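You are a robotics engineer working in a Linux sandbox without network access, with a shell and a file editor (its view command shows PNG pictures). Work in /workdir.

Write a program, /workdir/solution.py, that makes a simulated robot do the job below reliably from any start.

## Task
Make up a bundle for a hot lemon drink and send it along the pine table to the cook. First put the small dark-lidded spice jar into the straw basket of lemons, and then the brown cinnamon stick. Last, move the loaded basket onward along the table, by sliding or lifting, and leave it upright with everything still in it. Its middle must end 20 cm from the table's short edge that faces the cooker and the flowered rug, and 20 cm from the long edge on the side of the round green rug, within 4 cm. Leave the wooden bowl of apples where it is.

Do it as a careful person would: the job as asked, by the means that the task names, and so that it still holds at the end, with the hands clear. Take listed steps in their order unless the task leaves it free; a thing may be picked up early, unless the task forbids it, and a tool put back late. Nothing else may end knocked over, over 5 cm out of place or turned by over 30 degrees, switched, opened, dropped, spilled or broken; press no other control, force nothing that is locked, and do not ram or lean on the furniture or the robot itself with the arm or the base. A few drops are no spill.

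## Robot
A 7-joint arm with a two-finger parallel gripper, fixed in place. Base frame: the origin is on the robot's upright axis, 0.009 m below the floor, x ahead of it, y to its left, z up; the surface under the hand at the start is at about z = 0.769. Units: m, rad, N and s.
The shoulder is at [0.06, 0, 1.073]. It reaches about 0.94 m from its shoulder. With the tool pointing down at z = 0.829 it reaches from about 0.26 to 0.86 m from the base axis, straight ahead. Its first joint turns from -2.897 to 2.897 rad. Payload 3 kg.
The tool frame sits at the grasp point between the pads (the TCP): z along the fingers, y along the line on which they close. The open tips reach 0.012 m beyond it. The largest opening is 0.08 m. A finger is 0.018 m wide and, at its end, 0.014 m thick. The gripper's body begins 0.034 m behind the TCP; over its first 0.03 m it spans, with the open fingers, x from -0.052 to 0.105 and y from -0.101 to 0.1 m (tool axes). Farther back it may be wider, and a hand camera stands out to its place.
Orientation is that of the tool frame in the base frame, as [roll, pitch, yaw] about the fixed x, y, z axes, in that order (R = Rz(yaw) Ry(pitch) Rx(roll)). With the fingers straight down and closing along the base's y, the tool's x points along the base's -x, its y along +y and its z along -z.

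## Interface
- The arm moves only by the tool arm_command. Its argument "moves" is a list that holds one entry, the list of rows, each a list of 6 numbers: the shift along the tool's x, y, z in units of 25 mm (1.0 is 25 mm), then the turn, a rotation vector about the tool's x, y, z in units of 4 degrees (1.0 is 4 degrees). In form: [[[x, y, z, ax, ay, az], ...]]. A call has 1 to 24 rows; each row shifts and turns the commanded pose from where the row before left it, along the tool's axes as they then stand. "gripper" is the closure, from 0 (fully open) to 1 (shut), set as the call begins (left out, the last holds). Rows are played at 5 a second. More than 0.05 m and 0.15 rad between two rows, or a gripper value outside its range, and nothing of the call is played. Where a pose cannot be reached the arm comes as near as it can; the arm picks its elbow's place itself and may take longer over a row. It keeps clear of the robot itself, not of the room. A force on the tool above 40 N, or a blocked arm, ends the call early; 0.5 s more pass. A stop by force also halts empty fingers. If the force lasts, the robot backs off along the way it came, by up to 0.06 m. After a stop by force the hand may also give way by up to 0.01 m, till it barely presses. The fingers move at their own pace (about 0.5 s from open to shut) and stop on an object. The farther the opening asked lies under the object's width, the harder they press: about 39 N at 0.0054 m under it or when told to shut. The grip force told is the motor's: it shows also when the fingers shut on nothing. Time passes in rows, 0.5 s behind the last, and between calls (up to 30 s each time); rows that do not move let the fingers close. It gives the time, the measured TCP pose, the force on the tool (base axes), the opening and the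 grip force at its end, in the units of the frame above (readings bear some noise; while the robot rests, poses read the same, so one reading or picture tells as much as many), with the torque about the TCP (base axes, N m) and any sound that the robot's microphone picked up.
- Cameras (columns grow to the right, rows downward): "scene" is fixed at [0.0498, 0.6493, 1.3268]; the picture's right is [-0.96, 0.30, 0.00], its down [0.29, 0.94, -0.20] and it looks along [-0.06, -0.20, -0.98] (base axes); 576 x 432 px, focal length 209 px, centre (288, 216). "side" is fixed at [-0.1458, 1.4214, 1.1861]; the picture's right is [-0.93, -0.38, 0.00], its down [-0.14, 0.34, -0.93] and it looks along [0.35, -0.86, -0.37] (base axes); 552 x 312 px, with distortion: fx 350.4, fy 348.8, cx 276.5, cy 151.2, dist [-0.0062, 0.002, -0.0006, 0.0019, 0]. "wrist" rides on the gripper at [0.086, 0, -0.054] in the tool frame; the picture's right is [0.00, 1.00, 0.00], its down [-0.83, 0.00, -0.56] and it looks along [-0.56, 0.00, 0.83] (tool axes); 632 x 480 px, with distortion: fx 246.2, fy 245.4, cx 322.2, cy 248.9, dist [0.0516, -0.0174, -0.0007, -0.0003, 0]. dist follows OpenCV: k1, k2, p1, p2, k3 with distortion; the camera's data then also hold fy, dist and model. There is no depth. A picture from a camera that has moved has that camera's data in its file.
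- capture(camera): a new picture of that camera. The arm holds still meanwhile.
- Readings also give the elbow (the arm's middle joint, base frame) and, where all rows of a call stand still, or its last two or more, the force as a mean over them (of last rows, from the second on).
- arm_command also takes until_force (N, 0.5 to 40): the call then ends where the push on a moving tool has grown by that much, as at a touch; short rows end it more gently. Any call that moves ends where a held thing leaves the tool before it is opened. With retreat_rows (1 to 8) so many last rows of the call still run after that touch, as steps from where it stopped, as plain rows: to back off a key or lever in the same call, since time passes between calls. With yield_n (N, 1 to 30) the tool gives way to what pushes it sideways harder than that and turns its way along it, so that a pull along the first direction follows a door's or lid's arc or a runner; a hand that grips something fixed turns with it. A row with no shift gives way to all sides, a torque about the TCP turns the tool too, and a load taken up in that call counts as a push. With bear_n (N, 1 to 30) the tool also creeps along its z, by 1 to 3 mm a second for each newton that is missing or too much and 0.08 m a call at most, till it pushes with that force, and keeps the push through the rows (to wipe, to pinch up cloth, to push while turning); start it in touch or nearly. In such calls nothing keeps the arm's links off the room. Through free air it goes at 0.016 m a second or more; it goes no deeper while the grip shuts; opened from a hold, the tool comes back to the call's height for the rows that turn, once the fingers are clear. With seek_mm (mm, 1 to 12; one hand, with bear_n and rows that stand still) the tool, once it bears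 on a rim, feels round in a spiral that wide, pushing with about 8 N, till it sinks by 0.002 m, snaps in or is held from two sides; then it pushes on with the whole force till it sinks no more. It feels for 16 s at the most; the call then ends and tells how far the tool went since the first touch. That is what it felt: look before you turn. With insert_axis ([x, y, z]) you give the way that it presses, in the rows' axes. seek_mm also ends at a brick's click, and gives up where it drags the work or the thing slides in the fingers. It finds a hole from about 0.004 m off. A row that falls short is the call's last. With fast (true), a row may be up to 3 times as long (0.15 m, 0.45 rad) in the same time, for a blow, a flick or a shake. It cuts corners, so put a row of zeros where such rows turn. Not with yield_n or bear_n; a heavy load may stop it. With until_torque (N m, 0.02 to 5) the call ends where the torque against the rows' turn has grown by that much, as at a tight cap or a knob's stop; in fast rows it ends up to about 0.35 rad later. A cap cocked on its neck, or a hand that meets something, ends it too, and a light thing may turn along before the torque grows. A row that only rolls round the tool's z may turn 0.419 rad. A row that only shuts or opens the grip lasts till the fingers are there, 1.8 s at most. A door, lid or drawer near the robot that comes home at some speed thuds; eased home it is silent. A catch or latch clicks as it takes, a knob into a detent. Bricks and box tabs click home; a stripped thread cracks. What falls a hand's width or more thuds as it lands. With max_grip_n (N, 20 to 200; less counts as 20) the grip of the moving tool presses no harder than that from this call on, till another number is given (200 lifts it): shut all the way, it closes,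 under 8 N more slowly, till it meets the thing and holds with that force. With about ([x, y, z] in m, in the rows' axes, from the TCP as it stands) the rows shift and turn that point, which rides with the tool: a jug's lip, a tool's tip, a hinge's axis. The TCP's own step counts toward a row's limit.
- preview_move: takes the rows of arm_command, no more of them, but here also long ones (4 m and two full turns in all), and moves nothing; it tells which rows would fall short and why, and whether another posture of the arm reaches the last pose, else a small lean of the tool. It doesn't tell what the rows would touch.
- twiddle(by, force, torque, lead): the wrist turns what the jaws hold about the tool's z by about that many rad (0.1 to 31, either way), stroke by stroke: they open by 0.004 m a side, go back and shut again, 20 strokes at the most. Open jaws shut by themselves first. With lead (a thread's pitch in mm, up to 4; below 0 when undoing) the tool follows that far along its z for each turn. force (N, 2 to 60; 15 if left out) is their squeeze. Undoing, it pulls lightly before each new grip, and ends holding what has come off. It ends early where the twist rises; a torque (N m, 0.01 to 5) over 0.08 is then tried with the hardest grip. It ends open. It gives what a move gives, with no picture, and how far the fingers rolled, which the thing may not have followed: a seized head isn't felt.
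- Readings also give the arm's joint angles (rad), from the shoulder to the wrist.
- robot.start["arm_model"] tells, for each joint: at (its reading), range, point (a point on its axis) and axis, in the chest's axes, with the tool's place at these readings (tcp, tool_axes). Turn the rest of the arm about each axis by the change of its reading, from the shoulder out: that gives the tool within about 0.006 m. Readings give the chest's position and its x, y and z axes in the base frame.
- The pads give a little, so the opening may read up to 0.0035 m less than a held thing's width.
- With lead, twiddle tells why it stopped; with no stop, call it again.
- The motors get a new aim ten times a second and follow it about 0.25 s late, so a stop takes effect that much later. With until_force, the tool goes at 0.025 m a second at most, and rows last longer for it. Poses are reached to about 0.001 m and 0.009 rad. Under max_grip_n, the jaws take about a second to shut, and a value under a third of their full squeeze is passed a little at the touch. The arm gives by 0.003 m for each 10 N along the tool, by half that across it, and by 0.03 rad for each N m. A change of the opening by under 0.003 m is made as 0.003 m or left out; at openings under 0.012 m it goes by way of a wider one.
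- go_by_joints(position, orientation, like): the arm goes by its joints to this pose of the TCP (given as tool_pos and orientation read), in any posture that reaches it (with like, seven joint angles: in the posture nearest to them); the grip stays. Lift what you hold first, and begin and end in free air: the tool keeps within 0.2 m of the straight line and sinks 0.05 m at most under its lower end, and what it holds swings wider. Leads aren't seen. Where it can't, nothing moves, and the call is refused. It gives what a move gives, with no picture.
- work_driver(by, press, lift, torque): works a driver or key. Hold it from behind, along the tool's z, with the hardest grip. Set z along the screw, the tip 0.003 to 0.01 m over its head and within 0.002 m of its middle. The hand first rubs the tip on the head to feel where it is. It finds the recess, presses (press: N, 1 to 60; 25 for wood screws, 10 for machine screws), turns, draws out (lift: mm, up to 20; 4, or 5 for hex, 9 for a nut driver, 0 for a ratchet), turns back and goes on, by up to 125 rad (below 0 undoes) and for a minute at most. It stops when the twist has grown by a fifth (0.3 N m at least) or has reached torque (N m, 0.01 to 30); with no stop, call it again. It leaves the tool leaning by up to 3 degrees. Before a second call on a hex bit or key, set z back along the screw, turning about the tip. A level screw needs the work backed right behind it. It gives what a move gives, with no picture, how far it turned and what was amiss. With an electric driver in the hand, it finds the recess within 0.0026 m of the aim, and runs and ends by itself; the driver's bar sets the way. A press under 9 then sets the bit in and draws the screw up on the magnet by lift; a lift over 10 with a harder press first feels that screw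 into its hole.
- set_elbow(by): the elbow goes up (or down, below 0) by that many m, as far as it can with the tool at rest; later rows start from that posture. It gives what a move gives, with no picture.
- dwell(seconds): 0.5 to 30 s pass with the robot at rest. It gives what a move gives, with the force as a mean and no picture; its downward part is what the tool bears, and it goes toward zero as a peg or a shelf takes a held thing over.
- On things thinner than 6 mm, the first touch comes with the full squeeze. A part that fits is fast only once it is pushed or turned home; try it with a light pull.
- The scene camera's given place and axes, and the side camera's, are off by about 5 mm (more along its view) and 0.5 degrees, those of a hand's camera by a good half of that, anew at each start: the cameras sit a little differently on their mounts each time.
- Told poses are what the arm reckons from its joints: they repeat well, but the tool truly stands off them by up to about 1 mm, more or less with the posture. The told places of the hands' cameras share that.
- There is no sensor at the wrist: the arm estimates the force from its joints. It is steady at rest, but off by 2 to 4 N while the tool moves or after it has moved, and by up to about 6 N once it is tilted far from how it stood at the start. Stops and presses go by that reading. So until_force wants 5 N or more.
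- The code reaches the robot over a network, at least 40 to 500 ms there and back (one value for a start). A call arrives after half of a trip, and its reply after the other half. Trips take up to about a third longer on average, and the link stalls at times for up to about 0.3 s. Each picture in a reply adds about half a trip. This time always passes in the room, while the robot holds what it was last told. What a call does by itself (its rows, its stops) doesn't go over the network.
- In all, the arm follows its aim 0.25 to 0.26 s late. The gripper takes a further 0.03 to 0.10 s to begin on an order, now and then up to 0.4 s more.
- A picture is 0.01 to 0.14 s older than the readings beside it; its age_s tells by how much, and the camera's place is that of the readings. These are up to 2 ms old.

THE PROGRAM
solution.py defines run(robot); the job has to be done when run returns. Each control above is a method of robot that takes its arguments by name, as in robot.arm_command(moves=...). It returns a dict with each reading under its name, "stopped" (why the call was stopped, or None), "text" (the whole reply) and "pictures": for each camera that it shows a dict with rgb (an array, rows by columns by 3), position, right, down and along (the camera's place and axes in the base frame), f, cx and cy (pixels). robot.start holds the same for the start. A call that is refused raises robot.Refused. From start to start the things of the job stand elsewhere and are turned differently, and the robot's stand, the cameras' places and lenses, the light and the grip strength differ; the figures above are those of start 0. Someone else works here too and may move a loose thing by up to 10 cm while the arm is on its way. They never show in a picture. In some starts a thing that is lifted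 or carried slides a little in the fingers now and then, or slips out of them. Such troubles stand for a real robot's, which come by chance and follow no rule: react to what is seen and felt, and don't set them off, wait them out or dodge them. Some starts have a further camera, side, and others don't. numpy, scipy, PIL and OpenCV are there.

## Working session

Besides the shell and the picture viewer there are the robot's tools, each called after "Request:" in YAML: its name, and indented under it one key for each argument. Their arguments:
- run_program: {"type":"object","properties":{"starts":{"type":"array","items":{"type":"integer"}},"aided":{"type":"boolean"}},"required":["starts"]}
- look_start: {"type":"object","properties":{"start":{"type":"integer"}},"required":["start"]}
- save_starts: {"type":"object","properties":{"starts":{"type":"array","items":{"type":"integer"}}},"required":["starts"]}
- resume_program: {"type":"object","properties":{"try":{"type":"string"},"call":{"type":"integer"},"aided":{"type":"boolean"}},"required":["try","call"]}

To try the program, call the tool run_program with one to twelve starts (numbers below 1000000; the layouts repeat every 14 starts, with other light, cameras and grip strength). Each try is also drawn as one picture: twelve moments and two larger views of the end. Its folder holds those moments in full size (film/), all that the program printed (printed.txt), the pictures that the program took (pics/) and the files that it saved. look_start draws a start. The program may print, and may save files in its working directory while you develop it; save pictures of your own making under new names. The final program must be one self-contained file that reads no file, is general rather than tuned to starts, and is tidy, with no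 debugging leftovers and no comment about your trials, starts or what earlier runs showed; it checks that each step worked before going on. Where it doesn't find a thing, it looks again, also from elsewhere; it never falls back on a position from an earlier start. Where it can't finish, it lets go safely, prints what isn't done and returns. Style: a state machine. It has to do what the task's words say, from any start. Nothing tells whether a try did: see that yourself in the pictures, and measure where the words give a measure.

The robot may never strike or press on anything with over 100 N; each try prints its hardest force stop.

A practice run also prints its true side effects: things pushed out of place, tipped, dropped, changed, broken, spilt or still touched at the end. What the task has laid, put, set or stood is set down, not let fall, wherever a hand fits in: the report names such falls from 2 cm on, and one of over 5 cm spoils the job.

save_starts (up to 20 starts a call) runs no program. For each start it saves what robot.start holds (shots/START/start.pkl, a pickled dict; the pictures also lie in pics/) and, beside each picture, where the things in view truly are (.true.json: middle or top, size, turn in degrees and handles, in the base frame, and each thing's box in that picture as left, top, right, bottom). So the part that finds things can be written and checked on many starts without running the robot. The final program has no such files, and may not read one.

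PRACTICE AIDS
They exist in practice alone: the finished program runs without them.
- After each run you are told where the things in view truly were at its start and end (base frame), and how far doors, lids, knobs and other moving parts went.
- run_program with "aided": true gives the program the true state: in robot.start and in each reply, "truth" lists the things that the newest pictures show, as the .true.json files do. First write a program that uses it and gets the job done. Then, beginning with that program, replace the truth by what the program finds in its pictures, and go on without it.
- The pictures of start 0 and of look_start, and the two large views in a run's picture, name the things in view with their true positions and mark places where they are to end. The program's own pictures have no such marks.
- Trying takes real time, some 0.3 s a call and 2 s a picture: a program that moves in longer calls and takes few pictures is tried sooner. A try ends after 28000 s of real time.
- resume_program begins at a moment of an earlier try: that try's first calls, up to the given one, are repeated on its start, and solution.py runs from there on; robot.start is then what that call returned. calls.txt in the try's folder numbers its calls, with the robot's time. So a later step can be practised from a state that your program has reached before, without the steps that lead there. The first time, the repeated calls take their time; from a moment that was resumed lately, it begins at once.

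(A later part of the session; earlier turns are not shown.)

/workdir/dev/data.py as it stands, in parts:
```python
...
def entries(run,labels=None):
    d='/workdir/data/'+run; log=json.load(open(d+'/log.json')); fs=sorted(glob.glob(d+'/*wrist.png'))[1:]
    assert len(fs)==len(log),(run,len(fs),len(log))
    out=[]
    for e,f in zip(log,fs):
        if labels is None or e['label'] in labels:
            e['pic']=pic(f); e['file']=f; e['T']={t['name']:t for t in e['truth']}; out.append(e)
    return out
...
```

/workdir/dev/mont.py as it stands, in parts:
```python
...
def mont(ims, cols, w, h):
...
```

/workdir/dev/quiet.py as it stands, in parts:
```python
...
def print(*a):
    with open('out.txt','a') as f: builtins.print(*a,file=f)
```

View /workdir/tmp/a.png

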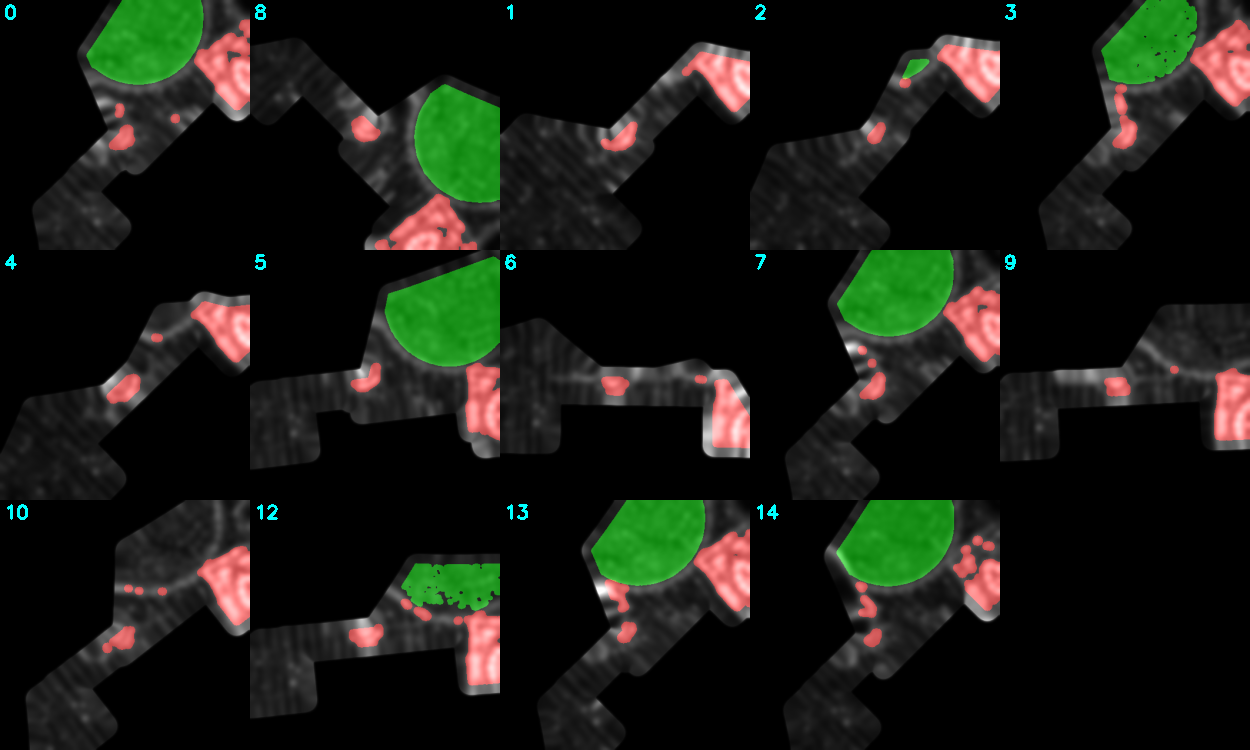

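```bash
cd /workdir && ls -la . src dev data && cat src/00_head.py src/10_geometry.py src/15_hand.py
```

```text
.:
total 52
drwxr-xr-x 10 agent agent 4096 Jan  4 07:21 .
drwxr-xr-x 22 root  root  4096 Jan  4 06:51 ..
drwxr-xr-x 16 agent agent 4096 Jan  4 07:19 data
drwxr-xr-x  2 agent agent 4096 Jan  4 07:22 dev
drwxr-xr-x  2 agent agent 4096 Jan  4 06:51 pics
drwxr-xr-x 18 agent agent 4096 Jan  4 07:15 runs
drwxr-xr-x 22 agent agent 4096 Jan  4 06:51 shots
-rw-r--r--  1 agent agent 8357 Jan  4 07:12 solution.py
drwxr-xr-x  2 agent agent 4096 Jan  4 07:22 src
drwxr-xr-x  3 agent agent 4096 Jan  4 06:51 start0
drwxr-xr-x  2 agent agent 4096 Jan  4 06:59 tmp

data:
total 64
drwxr-xr-x 16 agent agent 4096 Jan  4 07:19 .
drwxr-xr-x 10 agent agent 4096 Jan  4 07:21 ..
drwxr-xr-x  2 agent agent 4096 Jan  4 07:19 004_start0
drwxr-xr-x  2 agent agent 4096 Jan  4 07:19 004_start8
drwxr-xr-x  2 agent agent 4096 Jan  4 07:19 005_start1
drwxr-xr-x  2 agent agent 4096 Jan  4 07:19 005_start10
drwxr-xr-x  2 agent agent 4096 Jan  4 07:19 005_start12
drwxr-xr-x  2 agent agent 4096 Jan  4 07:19 005_start13
drwxr-xr-x  2 agent agent 4096 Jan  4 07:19 005_start14
drwxr-xr-x  2 agent agent 4096 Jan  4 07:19 005_start2
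drwxr-xr-x  2 agent agent 4096 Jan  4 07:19 005_start3
drwxr-xr-x  2 agent agent 4096 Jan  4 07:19 005_start4
drwxr-xr-x  2 agent agent 4096 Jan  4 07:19 005_start5
drwxr-xr-x  2 agent agent 4096 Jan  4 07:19 005_start6
drwxr-xr-x  2 agent agent 4096 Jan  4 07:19 005_start7
drwxr-xr-x  2 agent agent 4096 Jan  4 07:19 005_start9

dev:
total 64
drwxr-xr-x  2 agent agent 4096 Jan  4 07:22 .
drwxr-xr-x 10 agent agent 4096 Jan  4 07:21 ..
-rw-r--r--  1 agent agent 6245 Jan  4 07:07 aided.py
-rw-r--r--  1 agent agent 2020 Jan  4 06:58 base.py
-rw-r--r--  1 agent agent 2678 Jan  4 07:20 colstat.py
-rw-r--r--  1 agent agent  811 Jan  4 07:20 data.py
-rw-r--r--  1 agent agent 1402 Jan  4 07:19 events.py
-rw-r--r--  1 agent agent  836 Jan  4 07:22 lib.py
-rw-r--r--  1 agent agent 1427 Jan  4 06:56 mont.py
-rw-r--r--  1 agent agent  477 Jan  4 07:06 pads.py
-rw-r--r--  1 agent agent 1985 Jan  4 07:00 plan0.py
-rw-r--r--  1 agent agent   92 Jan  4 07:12 quiet.py
-rw-r--r--  1 agent agent  280 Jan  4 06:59 show.py
-rw-r--r--  1 agent agent 1592 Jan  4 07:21 t1.py
-rw-r--r--  1 agent agent  741 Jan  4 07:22 t2.py

src:
total 36
drwxr-xr-x  2 agent agent 4096 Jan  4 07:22 .
drwxr-xr-x 10 agent agent 4096 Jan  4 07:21 ..
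-rw-r--r--  1 agent agent  999 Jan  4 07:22 00_head.py
-rw-r--r--  1 agent agent 1686 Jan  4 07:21 10_geometry.py
-rw-r--r--  1 agent agent 2984 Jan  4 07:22 15_hand.py
-rw-r--r--  1 agent agent 4466 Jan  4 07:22 20_view.py
-rw-r--r--  1 agent agent 6697 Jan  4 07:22 30_table.py
"""Put the spice jar and the cinnamon stick into the lemon basket, then slide it to the cook.

The program is a state machine (class Job). Things are measured with the wrist camera,
looked at again before each touch, and checked after each step. Units: m, rad, N.
"""

import itertools
from collections import Counter
from dataclasses import dataclass, field
from enum import Enum, auto

import cv2
import numpy as np
from scipy import ndimage
from scipy.spatial.transform import Rotation

# The task.
GOAL_INSET = 0.20
GOAL_TOLERANCE = 0.04

# Rough sizes of the things; heights count from the table top.
RIM_HEIGHT = 0.047
RIM_WIDTH = 0.014
BASKET_FLOOR = 0.005
LEMON_MIDDLE = 0.033
LEMON_TOP = 0.063
BOWL_RIM = 0.088
BOWL_TOP = 0.105
JAR_RADIUS = 0.022
JAR_LENGTH = 0.085
LID_DEPTH = 0.014
STICK_RADIUS = 0.006
STICK_LENGTHS = (0.070, 0.096)

# The robot.
SHOULDER = np.array([0.06, 0.0, 1.073])
FULL_OPENING = 0.08
TIP = 0.0123
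PADS_MIDDLE = np.array([0.0026, 0.0, 0.0025])
PADS_APART = 0.088


# ------------------------------------------------------------------ geometry

UP = np.array([0.0, 0.0, 1.0])


def unit(angle):
    return np.stack([np.cos(angle), np.sin(angle)], axis=-1)


def left_of(vector):
    return np.array([-vector[1], vector[0]])


def heading(vector):
    return float(np.arctan2(vector[1], vector[0]))


def wrap(angle, period=2 * np.pi):
    return (angle + period / 2) % period - period / 2


def length(vectors):
    return np.linalg.norm(vectors, axis=-1)


def at(xy, z):
    """Points with the given x, y and height."""
    xy = np.asarray(xy, float)[..., :2]
    return np.concatenate([xy, np.broadcast_to(z, xy.shape[:-1])[..., None]], axis=-1)


def blur(image, sigma):
    return cv2.GaussianBlur(np.asarray(image, np.float32), (0, 0), sigma)


def masked_blur(image, valid, sigma):
    return blur(image * valid, sigma) / np.maximum(blur(valid, sigma), 1e-3)


class Grid:
    """A square raster on a level plane; its first index runs along `angle`."""

    def __init__(self, centre, half, step, angle=0.0):
        self.centre, self.step = np.array(centre[:2], float), step
        self.middle = int(round(half / step))
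        self.axes = np.array([unit(angle), left_of(unit(angle))])
        self.xy = self.point(np.moveaxis(np.indices((2 * self.middle + 1,) * 2), 0, -1))

    def point(self, index):
        return self.centre + (np.asarray(index) - self.middle) * self.step @ self.axes

    def read(self, values, xy):
        index = (xy - self.centre) @ self.axes.T / self.step + self.middle
        flat = ndimage.map_coordinates(values, index.reshape(-1, 2).T, order=1, mode="nearest")
        return flat.reshape(index.shape[:-1])


# ------------------------------------------------------------------ the hand


def bearing(xy):
    """The direction in which the arm reaches out to a point."""
    return heading(xy[:2] - SHOULDER[:2])


@dataclass
class Pose:
    """A pose of the tool. Fingers down, its camera looks toward `yaw`; `lean` then tips it."""

    position: np.ndarray
    yaw: float
    lean: np.ndarray = field(default_factory=lambda: np.zeros(2))

    @classmethod
    def from_reading(cls, reading):
        matrix = Rotation.from_euler("xyz", reading["orientation"]).as_matrix()
        back = -matrix[:, 2]
        lean = unit(heading(back)) * np.arctan2(length(back[:2]), back[2])
        upright = Rotation.from_rotvec(-at(left_of(lean), 0)).apply(matrix[:, 0])
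        return cls(np.array(reading["tool_pos"], float), heading(-upright), lean)

    @property
    def matrix(self):
        turn = Rotation.from_rotvec(at(left_of(self.lean), 0)) * Rotation.from_rotvec(self.yaw * UP)
        return turn.as_matrix() * [-1, 1, -1]

    @property
    def twist(self):
        """The wrist's turn from the middle of its range."""
        return wrap(self.yaw - bearing(self.position) - np.pi / 4)

    def place(self, points):
        """Points given in the tool's axes, in the base frame."""
        return self.position + np.asarray(points) @ self.matrix.T

    def shifted(self, by):
        return Pose(self.position + by, self.yaw, self.lean)

    def at_height(self, z):
        return Pose(at(self.position, z), self.yaw, self.lean)

    def backed(self, distance):
        return self.shifted(-distance * self.matrix[:, 2])

    def in_reach(self):
        """A quick estimate from the arm's lengths and the wrist's range."""
        wrist = self.place([0, 0, -0.207]) - SHOULDER
        axial = wrist @ self.matrix[:, 2]
        stretch = np.hypot(axial, np.sqrt(max(wrist @ wrist - axial**2, 0)) - 0.088)
        return stretch < 0.708 and length(wrist[:2]) > 0.22 and abs(self.twist) < 2.6


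def box(xs, ys, zs):
    """Points that fill a box, some 12 mm apart."""
    ticks = [np.linspace(a, b, 2 + int(abs(b - a) / 0.012)) for a, b in (xs, ys, zs)]
    return np.array(list(itertools.product(*ticks)))


def finger(side, opening, grow=0.0):
    """Points on one finger, in the tool's axes."""
    inner, half = opening / 2 - grow, 0.009 + grow
    return np.array([[x, side * (inner + share * (thick + 2 * grow)), z]
                     for z, thick in ((TIP + grow, 0.014), (0.0, 0.015), (-0.012, 0.018),
                                      (-0.024, 0.026), (-0.04, 0.027))
                     for x in (-half, 0, half) for share in (0, 0.5, 1)])


PALM = box((-0.021, 0.021), (-0.101, 0.101), (-0.055, -0.036))
HAND = np.concatenate([
    PALM,
    box((-0.031, 0.031), (-0.103, 0.103), (-0.1, -0.06)),
    box((-0.054, -0.03), (-0.02, 0.02), (-0.1, -0.055)),
    box((0.068, 0.107), (-0.018, 0.018), (-0.08, -0.04)),
    box((-0.045, 0.045), (-0.07, 0.07), (-0.13, -0.11)),
])
```

```bash
cd /workdir && cat src/20_view.py src/30_table.py
```

```text
# ------------------------------------------------------------------ pictures


class View:
    """A picture with its camera model. `clear` is false where the hand is in the way."""

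    def __init__(self, picture):
        self.position = np.array(picture["position"], float)
        self.axes = np.array([picture["right"], picture["down"], picture["along"]], float)
        self.focal = np.array([picture["f"], picture.get("fy", picture["f"])], float)
        self.middle = np.array([picture["cx"], picture["cy"]], float)
        self.dist = np.array(picture.get("dist", np.zeros(5)), float)
        self.rgb = blur(picture["rgb"], 0.7)
        self.clear = np.ones(self.rgb.shape[:2], bool)

    def project(self, points):
        local = (points - self.position) @ self.axes.T
        flat = local[..., :2] / np.maximum(local[..., 2:], 0.01)
        r2 = np.minimum((flat**2).sum(axis=-1, keepdims=True), 3.0)
        return flat * (1 + self.dist[0] * r2 + self.dist[1] * r2**2) * self.focal + self.middle

    def rays(self, pixels):
        """Directions through the pixels, scaled to a depth of one."""
        seen = ((np.asarray(pixels, float) - self.middle) / self.focal).reshape(-1, 1, 2)
        return at(cv2.undistortPoints(seen, np.eye(3), self.dist)[:, 0], 1.0) @ self.axes

    def outline(self, points):
        """The pixels that a convex body with these corners covers."""
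        hull = cv2.convexHull(np.round(self.project(points) * 8).astype(np.int32))
        return cv2.fillConvexPoly(np.zeros(self.clear.shape, np.uint8), hull, 1, shift=3) > 0

    def flatten(self, grid, z):
        """The picture as it falls on the grid at height z, and where it is valid."""
        pixels = self.project(at(grid.xy, z)).astype(np.float32)
        rgb = cv2.remap(self.rgb, pixels, None, cv2.INTER_LINEAR, borderMode=cv2.BORDER_REPLICATE)
        return rgb, cv2.remap(self.clear.astype(np.uint8), pixels, None, cv2.INTER_NEAREST) > 0


def redness(rgb):
    return np.log((rgb[..., 0] + 2) / (rgb[..., 1] + 2))


def blueness(rgb):
    return (rgb[..., 2] + 2) / (rgb[..., 1] + 2)


def lightness(rgb):
    return np.log(rgb[..., 1] + 5)


def is_wood(rgb):
    return (redness(rgb) > -0.02) & (redness(rgb) < 0.65) & (blueness(rgb) < 0.88)


def is_teak(rgb):
    return (redness(rgb) > 0.72) & (blueness(rgb) < 0.55)


def is_lemon(rgb):
    return (redness(rgb) < 0.38) & (blueness(rgb) < 0.36) & (rgb[..., 1] > 50)


def is_rug_green(rgb):
    return (redness(rgb) < 0.13) & (blueness(rgb) < 0.72)


def tidy(mask, size):
    """The mask without specks and threads thinner than `size` cells."""
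    disc = cv2.getStructuringElement(cv2.MORPH_ELLIPSE, (size, size))
    return cv2.morphologyEx(mask.astype(np.uint8), cv2.MORPH_OPEN, disc) > 0


def patches(mask, least=1):
    """The connected parts of a mask that have at least so many cells, largest first."""
    labels, _ = ndimage.label(mask)
    sizes = np.bincount(labels.ravel())[1:]
    return [labels == i + 1 for i in np.argsort(-sizes)[:12] if sizes[i] >= least]


def vote(views, grid, z, test):
    """Per cell, the share of the views that see it in which it passes the colour test."""
    flats = [view.flatten(grid, z) for view in views]
    passed = np.sum([test(rgb) & valid for rgb, valid in flats], axis=0)
    return passed / np.maximum(np.sum([valid for _, valid in flats], axis=0), 1)


def mount_error(views, pose):
    """How far the wrist camera truly sits from its told place, in the tool's axes.

    The open pads are the parts that stay dark in all views; `pose` goes with the last one.
    """
    view = views[-1]
    brightest = np.max([each.rgb.max(axis=-1) for each in views], axis=0)
    centres = []
    for side in (-0.5, 0.5):
        expected = view.project(pose.place(PADS_MIDDLE + [0, side * PADS_APART, 0]))
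        left, top = np.round(expected).astype(int) - 55
        window = brightest[top:top + 111, left:left + 111]
        dark = tidy(window < 1.3 * np.percentile(window[43:68, 45:66], 75), 7)
        pad = [part for part in patches(dark, 1500) if part[55, 55] and part.sum() < 3300]
        if not pad:
            return np.zeros(3)
        row, column = ndimage.center_of_mass(ndimage.binary_fill_holes(pad[0]))
        centres.append([left + column, top + row])
    rays = view.rays(centres)
    seen = view.position + rays.mean(axis=0) * PADS_APART / length(rays[1] - rays[0])
    return PADS_MIDDLE - (seen - pose.position) @ pose.matrix


# ------------------------------------------------------------------ the table


@dataclass
class Table:
    """The top: `near` is its long edge along `across`, `ends` its short edges along `along`."""

    z: float
    angle: float
    near: float
    ends: list

    @property
    def across(self):
        return unit(self.angle)

    @property
    def along(self):
        return left_of(self.across)

    def point(self, inset, station):
        return (self.near + inset) * self.across + station * self.along

    def inset(self, xy):
        return xy @ self.across - self.near

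    def end_margin(self, xy):
        return np.minimum(xy @ self.along - self.ends[0], self.ends[1] - xy @ self.along)

    def margin(self, xy):
        """How far a point lies inside the part of the top that the arm works on."""
        inset = self.inset(xy)
        return np.minimum(np.minimum(inset, 0.75 - inset), self.end_margin(xy))


def agreement(views, grid, z):
    """Per cell, how alike the views' fine patterns are at height z, and how much they differ."""
    total = squares = count = wood = 0.0
    for view in views:
        rgb, valid = view.flatten(grid, z)
        shade = lightness(rgb)
        detail = (masked_blur(shade, valid, 0.7) - masked_blur(shade, valid, 3)) * valid
        total, squares = total + detail, squares + detail**2
        count, wood = count + valid, wood + (is_wood(rgb) & valid)
    shared = count > 1
    power = masked_blur(squares / np.maximum(count, 1), shared, 3)
    common = masked_blur((total**2 - squares) / np.maximum(count * (count - 1), 1), shared, 3)
    usable = shared & (wood > 0.7 * count)
    difference = np.sqrt(np.maximum(power - common, 0))
    return common / (power + 1e-6) * usable, np.where(usable, difference, 1.0)


def find_height(views, grid):
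    """The height at which the wood grain of all views coincides."""
    z = 0.76
    for step, count in ((0.012, 4), (0.003, 3)):
        heights = z + step * np.arange(-count, count + 1)
        scores = [(np.maximum(agreement(views, grid, h)[0], 0) ** 2).sum() for h in heights]
        z = heights[np.argmax(scores)]
    return z


def fit_edge(views, z, middle, outward, half):
    """The straight edge near `middle`: a point on it and its outward angle, or None."""
    run = np.linspace(-half, half, 60)
    offsets, slopes = np.arange(-0.03, 0.051, 0.002), np.arange(-0.09, 0.091, 0.003)
    depth = offsets[:, None, None] + slopes[None, :, None] * run
    normal = unit(outward)
    points = middle + run[:, None] * left_of(normal) + depth[..., None] * normal
    grid = Grid(middle, half + 0.02, 0.002, outward)
    total = count = 0.0
    for view in views:
        rgb, valid = view.flatten(grid, z)
        valid = ndimage.binary_erosion(valid, iterations=4)
        change = ndimage.gaussian_filter(np.log(rgb + 20), (1.5, 3, 0), order=(1, 0, 0))
        total, count = total + change * valid[..., None], count + valid
    strength = grid.read(length(total) / np.maximum(count, 1), points)
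    score = np.sqrt(strength).mean(axis=-1) ** 2
    i, j = np.unravel_index(score.argmax(), score.shape)
    if score[i, j] < max(0.012, 2.5 * np.median(score[:5])):
        return None
    return middle + offsets[i] * normal, outward - np.arctan(slopes[j])


def find_table(views):
    """The table top with the edges that the views show; an unseen short edge is None."""
    centre = np.mean([view.position[:2] + 0.4 * view.axes[2, :2] for view in views], axis=0)
    z = find_height(views, Grid(centre, 0.5, 0.004))
    grid = Grid(centre, 0.95, 0.004)
    alike, difference = agreement(views, grid, z)
    sure = alike > 0.5
    if sure.sum() * grid.step**2 < 0.03:
        return None
    parts = patches(tidy(difference < 2 * np.percentile(difference[sure], 40), 7), 300)
    top = np.any([part for part in parts if alike[part].mean() > 0.3] or [False], axis=0)
    if top.sum() * grid.step**2 < 0.05:
        return None

    # The grain runs along the table, so the shade changes fastest across it.
    doubled = 0j
    for view in views:
        rgb, valid = view.flatten(grid, z)
        dx, dy = np.gradient(lightness(rgb))
        change = (dx + 1j * dy)[top & ndimage.binary_erosion(valid, iterations=2)]
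        doubled += (change**2 / (abs(change) + 1e-6)).sum()
    cells = grid.xy[top]
    angle = np.angle(doubled) / 2
    if cells.mean(axis=0) @ unit(angle) < 0:
        angle += np.pi

    table = Table(z, angle, np.percentile(cells @ unit(angle), 1) - 0.015, [None, None])
    first, last = np.percentile(cells[table.inset(cells) < 0.08] @ table.along, [3, 97])
    middle = table.point(0, (first + last) / 2)
    edge = fit_edge(views, z, middle, angle + np.pi, max((last - first) / 2, 0.1))
    if edge is None:
        return None
    table.angle = wrap(edge[1] + np.pi)
    table.near = edge[0] @ table.across
    for i, (side, share) in enumerate(((-1, 0.3), (1, 99.7))):
        station = np.percentile(cells @ table.along, share) + side * 0.02
        edge = fit_edge(views, z, table.point(0.16, station), table.angle + side * np.pi / 2, 0.11)
        if edge is not None:
            table.ends[i] = edge[0] @ table.along
    return table


def find_goal(views, table):
    """Where the basket is to end, judged by the two rugs; None if they don't show."""
    grid = Grid(table.point(-0.3, np.mean(table.ends)), 1.7, 0.008)
    inset, station = table.inset(grid.xy), grid.xy @ table.along
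    green = pattern = count = 0.0
    for view in views:
        rgb, valid = view.flatten(grid, 0.0)
        crossing = grid.xy + (view.position[:2] - grid.xy) * table.z / view.position[2]
        valid &= np.minimum(table.inset(crossing), table.end_margin(crossing)) < -0.03
        valid &= table.inset(crossing) < 0.25
        shade = lightness(rgb)
        pattern = pattern + abs(shade - masked_blur(shade, valid, 4)) * valid
        green, count = green + (is_rug_green(blur(rgb, 2)) & valid), count + valid
    seen = count > 0
    green = tidy(green > count / 2, 9)
    flowered = tidy((masked_blur(pattern / np.maximum(count, 1), seen, 5) > 0.11) & seen, 15)
    beyond = flowered & ~green & (inset > -0.2)
    areas = [(beyond & (side * (station - end) > 0.1)).sum() * grid.step**2
             for side, end in zip((-1, 1), table.ends)]
    DEBUG.append((areas,(green & (inset < 0)).sum() * grid.step**2,green,flowered,masked_blur(pattern / np.maximum(count, 1), seen, 5)))
    if (green & (inset < 0)).sum() * grid.step**2 < 0.03 or max(areas) < 0.03 + 2 * min(areas):
        return None
    if areas[1] > areas[0]:
        return table.point(GOAL_INSET, table.ends[1] - GOAL_INSET)
    return table.point(GOAL_INSET, table.ends[0] + GOAL_INSET)
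```

```bash
cd /workdir && cat dev/lib.py dev/data.py dev/mont.py dev/show.py dev/t2.py dev/quiet.py dev/base.py
```

```text
import sys,glob; sys.path.insert(0,'/workdir/dev')
from data import *
DEBUG=[]
for _f in sorted(glob.glob('/workdir/src/*.py')): exec(compile(open(_f).read(),_f,'exec'))
np.set_printoptions(precision=1,suppress=True,linewidth=200)
def pose_of(e): return Pose.from_reading(dict(tool_pos=e['p'],orientation=e['o']))
def view_of(e,err=np.zeros(3)):
    v=View(e['pic']); p=pose_of(e); v.position+=p.matrix@err
    for part in (finger(-1,e['opening'],.003),finger(1,e['opening'],.003),PALM): v.clear&=~v.outline(p.place(part))
    return v
def calib(r):
    es=entries(r,['sweep','survey']); return mount_error([view_of(e) for e in es],pose_of(es[-1]))
def true_table(T):
    t=T['pine table']; a=np.radians(t['yaw']); c=np.array(t['top'][:2])
    return Table(t['top'][2],a,c@unit(a)-.171,[c@left_of(unit(a))-.61,c@left_of(unit(a))+.609])
import json,glob,os,numpy as np,cv2,sys
sys.path.insert(0,'/workdir/dev')
from mont import mont
def pic(f):
    p=json.load(open(f[:-4]+'.json')); p={k:(np.array(v) if isinstance(v,list) else v) for k,v in p.items()}; p['rgb']=cv2.imread(f)[...,::-1].copy(); return p
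def entries(run,labels=None):
    d='/workdir/data/'+run; log=json.load(open(d+'/log.json')); fs=sorted(glob.glob(d+'/*wrist.png'))[1:]
    assert len(fs)==len(log),(run,len(fs),len(log))
    out=[]
    for e,f in zip(log,fs):
        if labels is None or e['label'] in labels:
            e['pic']=pic(f); e['file']=f; e['T']={t['name']:t for t in e['truth']}; out.append(e)
    return out
RUNS=sorted([os.path.basename(d) for d in glob.glob('/workdir/data/*') if os.path.exists(d+'/log.json')],key=lambda r:(r[:3],int(r.split('start')[1])))
import pickle, json, numpy as np, cv2, sys
def load(s): return pickle.load(open(f'/workdir/shots/{s}/start.pkl','rb'))
def truth(s):
    out={}
    for c in ['scene','wrist','side']:
        try: t=json.load(open(f'/workdir/shots/{s}/pics/000_{c}.true.json'))
        except: continue
        for th in t['things']: out[th['name']]=th
    return out
def mont(ims, cols, w, h):
    rows=(len(ims)+cols-1)//cols
    M=np.zeros((rows*h,cols*w,3),np.uint8)
    for i,(n,im) in enumerate(ims):
        s=min(w/im.shape[1],h/im.shape[0])
        im=cv2.resize(im,None,fx=s,fy=s,interpolation=cv2.INTER_AREA if s<1 else cv2.INTER_CUBIC)[:h,:w].copy()
        cv2.putText(im,str(n),(4,18),0,0.6,(0,255,255),2)
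        M[i//cols*h:i//cols*h+im.shape[0],i%cols*w:i%cols*w+im.shape[1]]=im
    return M
if __name__=='__main__':
    for cam in ['scene','wrist','side']:
        for k,rng in enumerate([range(0,9),range(9,18)]):
            cv2.imwrite(f'tmp/m_{cam}{k}.png',mont([(s,load(s)['pictures'][cam]['rgb']) for s in rng if cam in load(s)['pictures']],3,576,432 if cam!='side' else 330)[...,::-1])
    for s in range(20):
        d=load(s);t=truth(s)
        print(s,d['tool_pos'],d['orientation'],list(d['pictures']),[ (p['rgb'].shape[:2],p['f']) for p in d['pictures'].values()], d['pictures']['scene']['position'])
        for n,th in t.items(): print('    ',n,th.get('centre',th.get('top')),th['size'],th['yaw'],th.get('tilt'))
import sys,cv2,numpy as np
sys.path.insert(0,'/workdir/dev')
from mont import mont
out,cols,w,h=sys.argv[1],int(sys.argv[2]),int(sys.argv[3]),int(sys.argv[4])
cv2.imwrite(out,mont([('/'.join(f.split('/')[-3::2]).replace('.png',''),cv2.imread(f)) for f in sys.argv[5:]],cols,w,h))
from lib import *
import time
ims=[]
for r in RUNS:
    err=calib(r); es=entries(r,['sweep','survey']); tt=true_table(es[-1]['T']); V=[view_of(e,err) for e in es]
    t0=time.time(); a=find_table(V[:3]); t=find_table(V); 
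    f=lambda t:'none' if t is None else 'dz %5.1f da %5.1f dn %5.1f ends %s'%((t.z-tt.z)*1e3,np.degrees(t.angle-tt.angle),(t.near-tt.near)*1e3,[None if e is None else round((e-x)*1e3) for e,x in zip(t.ends,tt.ends)])
    g=find_goal(V,tt); d=DEBUG[-1]
    print('%3s'%r[9:],err*1e3,f(a),'|',f(t),'%.2f %.2f %.2f'%(*d[0],d[1]),round(time.time()-t0,1))
    ims.append((r[9:],np.clip(np.dstack([d[3]*120,d[2]*120,0*d[3]])+d[4][...,None]*700,0,255).astype(np.uint8)))
cv2.imwrite('tmp/a.png',mont(ims,5,250,250)[...,::-1])
import builtins
def print(*a):
    with open('out.txt','a') as f: builtins.print(*a,file=f)
import numpy as np, cv2, json, pickle, time
from scipy.spatial.transform import Rotation as Rot
DOWN=np.diag([-1.,1.,-1.])
def tool_rot(yaw,pitch=0.):
    return Rot.from_euler('z',yaw).as_matrix()@DOWN@Rot.from_euler('y',pitch).as_matrix()
class Arm:
    def __init__(s,robot):
        s.r=robot; s.last=robot.start; s.truth={}
        s.note(robot.start)
    def note(s,rep):
        if 'tool_pos' in rep: s.last=rep
        for t in rep.get('truth',[]) or []:
            if isinstance(t,dict): s.truth[t['name']]=t
        return rep
    @property
    def p(s): return np.array(s.last['tool_pos'])
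    @property
    def R(s): return Rot.from_euler('xyz',s.last['orientation']).as_matrix()
    def rows(s,p,R,step=.045,turn=.14):
        p0,R0=s.p,s.R
        rv=Rot.from_matrix(R0.T@R).as_rotvec()
        n=max(1,int(np.ceil(max(np.linalg.norm(p-p0)/step,np.linalg.norm(rv)/turn))))
        out=[]
        for i in range(n):
            Ri=R0@Rot.from_rotvec(rv*i/n).as_matrix()
            out.append([*map(float,Ri.T@(p-p0)/n/.025),*map(float,np.degrees(rv/n)/4)])
        return out
    def move(s,p,R=None,step=.045,turn=.14,**kw):
        p=np.array(p,float); R=s.R if R is None else R
        rows=s.rows(p,R,step,turn)
        for i in range(0,len(rows),24):
            rep=s.note(s.r.arm_command(moves=[rows[i:i+24]],**kw))
            if rep['stopped']: print('STOP',rep['stopped']); break
        print('move',p.round(4),'err',(s.p-p).round(4),'rot',np.linalg.norm(Rot.from_matrix(s.R.T@R).as_rotvec()).round(3),'F',rep['force'],'M',rep['moment'],'open',rep['opening'],rep['grasp_force'],'t',rep['time_s'])
        return rep
    def grip(s,opening,n=1,**kw):
        rep=s.note(s.r.arm_command(moves=[[[0]*6]*n],gripper=float(np.clip(1-opening/.08,0,1)),**kw))
        print('grip',opening,rep['opening'],rep['grasp_force'],rep['force'],rep['stopped'],rep['tool_pos'])
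        return rep
    def cap(s,c='wrist'):
        return s.note(s.r.capture(camera=c))
def az(p): return np.arctan2(p[1],p[0]-.06)
```

```bash
cd /workdir && cat dev/aided.py
```

```text
from scipy import ndimage
def unit(a): return np.stack([np.cos(a),np.sin(a)],-1)
def wrap(a,per=2*np.pi): return (a+per/2)%per-per/2
def P(xy,z): return np.array([xy[0],xy[1],z])
SH=np.array([.06,0])
def clip(xy,z):
    r=np.linalg.norm(xy-SH); m=np.sqrt(.71**2-(z+.207-1.073)**2)+.08
    return SH+(xy-SH)*np.clip(r,.27,m)/r
def room_fn(b,rad,lem):
    g=np.arange(-150,151)*.001; X,Y=np.meshgrid(g+b[0],g+b[1],indexing='ij'); M=np.zeros(X.shape,bool)
    for t in lem:
        (x,y,_),(l,w,_),(c,s)=t['centre'],t['size'],unit(np.radians(t['yaw']))
        M|=(((X-x)*c+(Y-y)*s)/(l/2-.002))**2+((-(X-x)*s+(Y-y)*c)/(w/2))**2<1
    D=np.minimum((ndimage.distance_transform_edt(~M)-ndimage.distance_transform_edt(M))*.001,rad*.82-np.hypot(X-b[0],Y-b[1]))
    def room(p):
        i=np.clip(np.round((p-b)/.001).astype(int)+150,0,300); return D[i[...,0],i[...,1]]
    return room
def plan(b,room,L,gap,jar=None):
    g=np.arange(-50,51)*.002; pts=np.stack(np.meshgrid(g,g),-1).reshape(-1,2)+b
    J=pts[room(pts)>.023] if jar is None else np.array([jar]); mj=room(J)-.022 if jar is None else np.array([1.])
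    pts=pts[room(pts)>.008]; best=(-9,)
    xs=np.linspace(.010,.016-L,12)
    S=np.array([[x,0,.006] for x in xs]+[[x,y,0] for x in(-.009,0,.009) for y in (-.021,.021)])
    for a in gap+np.radians(np.arange(-60,61,3)):
        d,n=unit(a),unit(a+np.pi/2)
        m=(room(pts[:,None]+S[:,:1]*d+S[:,1:2]*n)-S[:,2]).min(1); k=np.argsort(-m)[:200]
        rel=J[None]-pts[k][:,None]; x,y=rel@d,rel@n
        m1=np.hypot(x-np.clip(x,xs[-1],xs[0]),y)-.028
        m2=np.minimum(-x-.05,np.hypot(np.minimum(x+.052,0),np.maximum(abs(y)-.02,0))-.022)
        tot=np.minimum(np.minimum(m[k][:,None],mj[None]),np.minimum(m1,m2))
        i,j=np.unravel_index(tot.argmax(),tot.shape)
        if tot[i,j]>best[0]: best=(tot[i,j],pts[k][i],a,J[j])
    print('PLAN margin',round(best[0],4),'tcp',(best[1]-b).round(3),'da',round(np.degrees(best[2]-gap)),'jar',(best[3]-b).round(3))
    return best[1:]
def run(robot):
    a=Arm(robot); T=a.truth; log=[]
    def cap(label):
        rep=a.cap(); log.append(dict(label=label,truth=list(T.values()),seen=rep['truth'],opening=a.last['opening'],p=a.last['tool_pos'],o=a.last['orientation'])); json.dump(log,open('log.json','w'))
        print('  CAP',label,[(t['name'][:4],t['centre'],t['yaw'],t['tilt']) for t in rep['truth'] if t['name'][:4] in('clov','stra','cinn')])
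        return rep
    def xy(n): return np.array(T[n]['centre'][:2])
    t0=az(a.p)
    for t in [t0,t0-.45,t0+.45]:
        a.move(P(SH+.42*unit(t),1.25),tool_rot(t)); cap('sweep')
    z=T['pine table']['top'][2]; ty=np.radians(T['pine table']['yaw']); u=unit(ty); v=unit(ty+np.pi/2)
    corner=np.array(T['pine table']['top'][:2])-.171*u+.609*v
    for k in [.42,.1,-.22]:
        a.move(P(u*(corner@u+.05)+k*v,1.25),tool_rot(ty)); cap('survey')
    def look(c,h,back,label,yaw=None):
        t=az(c) if yaw is None else yaw
        a.move(P(clip(c-back*unit(t),z+h),z+h),tool_rot(t)); return cap(label)
    def basket(label):
        for _ in range(3):
            b=xy('straw basket'); rep=look(b,.2,.02,label)
            if np.linalg.norm(b-xy('straw basket'))<.005: break
        b=xy('straw basket'); return b,room_fn(b,rad,[t for t in rep['truth'] if t['name']=='lemon'])
    rad=np.mean(T['straw basket']['size'][:2])/2; L=T['cinnamon quill']['size'][1]
    b,room=basket('basket')
    an=np.radians(T['straw basket']['yaw']+np.arange(160,230)); gap=an[room(b+.62*rad*unit(an)).argmax()]
    q=b+.69*rad*unit(gap); R=tool_rot(gap+np.pi); print('GAP',np.degrees(gap-ty),room(q))
    a.move(P(q,z+.085),R,gripper=1); cap('spread_hover'); a.move(P(q,z+.034),R,step=.004,until_force=5); a.grip(.036); a.grip(.028); a.move(P(q,z+.1),R,step=.02); a.grip(.08)
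    b,room=basket('basket')
    _,_,jq=plan(b,room,L,gap); jq=jq-b
    j=xy('cloves jar'); look(j,.2,-.04,'jar')
    for _ in range(3):
        j=xy('cloves jar'); look(j,.125,0,'jar_hover')
        if np.linalg.norm(j-xy('cloves jar'))<.003: break
    a.move(P(j,z+.072),step=.015); a.grip(0); cap('jar_grip')
    a.move(P(j,z+.16),step=.02)
    look(b,.2,-.02,'basket_jarheld'); q=xy('straw basket')+jq; R=tool_rot(az(b))
    a.move(P(q,z+.15),R,step=.03); cap('basket_jarhover'); q=xy('straw basket')+jq; a.move(P(q,z+.15),R); a.move(P(q,z+.09),R,step=.01)
    a.move(P(q,z+.07),R,step=.002,until_force=5); a.grip(.058); a.move(P(q,z+.14),step=.02); a.grip(.08)
    b,room=basket('basket_jar')
    q,ga,_=plan(b,room,L,gap,xy('cloves jar')); q=q-b
    look(xy('cinnamon quill'),.2,-.04,'stick')
    for _ in range(3):
        s=xy('cinnamon quill'); sy=np.radians(T['cinnamon quill']['yaw']+90); sy=az(s)+wrap(sy-az(s),np.pi)
        g=s-(L/2-.013)*unit(sy)
        a.move(P(g,z+.1),tool_rot(sy),gripper=.55); cap('stick_hover')
        if np.linalg.norm(s-xy('cinnamon quill'))<.003: break
    a.move(P(g,z+.03),tool_rot(sy),step=.015); cap('stick_low')
    a.move(P(g,z+.005),tool_rot(sy),step=.002,until_force=5); a.move(a.p+[0,0,.001]); a.grip(0,max_grip_n=20); cap('stick_grip')
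    a.move(P(g,z+.125),step=.02); cap('stick_held')
    look(b,.2,.02,'basket_stickheld'); q=q+xy('straw basket'); R=tool_rot(ga+np.pi)
    a.move(P(q,z+.115),R,step=.03); cap('basket_stickhover')
    a.move(P(q,z+.018),R,step=.0045,until_force=5); cap('stick_down')
    a.grip(.018); cap('stick_let'); a.move(P(q,z+.13),R,step=.012); a.grip(.08,max_grip_n=200)
    b,room=basket('basket_full')
    an=ty+np.radians(np.arange(235,305)); ga=an[room(b+.66*rad*unit(an)).argmax()]; d=unit(ga); print('GRIP',np.degrees(ga-ty),room(b+.66*rad*d))
    R=Rot.from_rotvec(np.radians(18)*P(unit(ga+np.pi/2),0)).as_matrix()@tool_rot(ga+np.pi/2)
    for leg in range(2):
        off=(rad-.006)*d; h=P(b+off,z+.044)
        a.move(h-.06*R[:,2],R,gripper=.65); cap('rim_hover'); a.move(h,R,step=.005,until_force=6); a.grip(0); cap('rim_grip')
        b=xy('straw basket'); off=a.p[:2]-b; zz=a.p[2]+.002; print('OFF',off@d,off@unit(ga+np.pi/2),rad)
        for w in [[b+u*(.115-(b-corner)@u)],[corner+.115*u-.36*v,corner+.2*u-.2*v]][leg]:
            a.move(P(w+off,zz),R,step=.015); cap('slide')
        a.grip(.026); a.move(a.p-.09*R[:,2],R,step=.015); a.grip(.08)
        b,room=basket('basket_moved')
```

```bash
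cd /workdir && cat > dev/v1.py <<'E'
from lib import *
r=sys.argv[1]
es=entries(r,sys.argv[2].split(','))
cv2.imwrite('tmp/a.png',mont([(e['label'],e['pic']['rgb']) for e in es],3,560,425)[...,::-1])
print(json.dumps(es[-1]['seen'])[:2500])
E
python dev/v1.py 005_start3 sweep,survey,basket,jar
```

```text
[{"name": "cloves jar", "centre": [0.58, 0.233, 0.799], "size": [0.044, 0.044, 0.085], "yaw": 18.0, "tilt": 0, "foot_top_z": [0.756, 0.841]}, {"name": "straw basket", "centre": [0.566, 0.552, 0.781], "size": [0.236, 0.225, 0.05], "yaw": 47.0, "tilt": 0, "foot_top_z": [0.756, 0.806]}, {"name": "cinnamon quill", "centre": [0.135, 0.406, 0.762], "size": [0.011, 0.076, 0.011], "yaw": 147.0, "tilt": 0, "foot_top_z": [0.756, 0.767]}, {"name": "pine table", "top": [0.265, 0.473, 0.756], "size": [0.3, 1.04], "yaw": 47.0}, {"name": "lemon", "centre": [0.591, 0.492, 0.787], "size": [0.074, 0.053, 0.052], "yaw": -5.0, "tilt": 0, "foot_top_z": [0.761, 0.812]}, {"name": "lemon", "centre": [0.629, 0.546, 0.788], "size": [0.077, 0.055, 0.055], "yaw": 50.0, "tilt": 0, "foot_top_z": [0.761, 0.816]}, {"name": "lemon", "centre": [0.502, 0.53, 0.786], "size": [0.072, 0.052, 0.05], "yaw": -109.0, "tilt": 0, "foot_top_z": [0.761, 0.811]}, {"name": "lemon", "centre": [0.518, 0.592, 0.787], "size": [0.075, 0.054, 0.053], "yaw": -166.0, "tilt": 0, "foot_top_z": [0.761, 0.813]}, {"name": "lemon", "centre": [0.59, 0.61, 0.786], "size": [0.074, 0.053, 0.051], "yaw": 122.0, "tilt": 0, "foot_top_z": [0.761, 0.812]}]
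```

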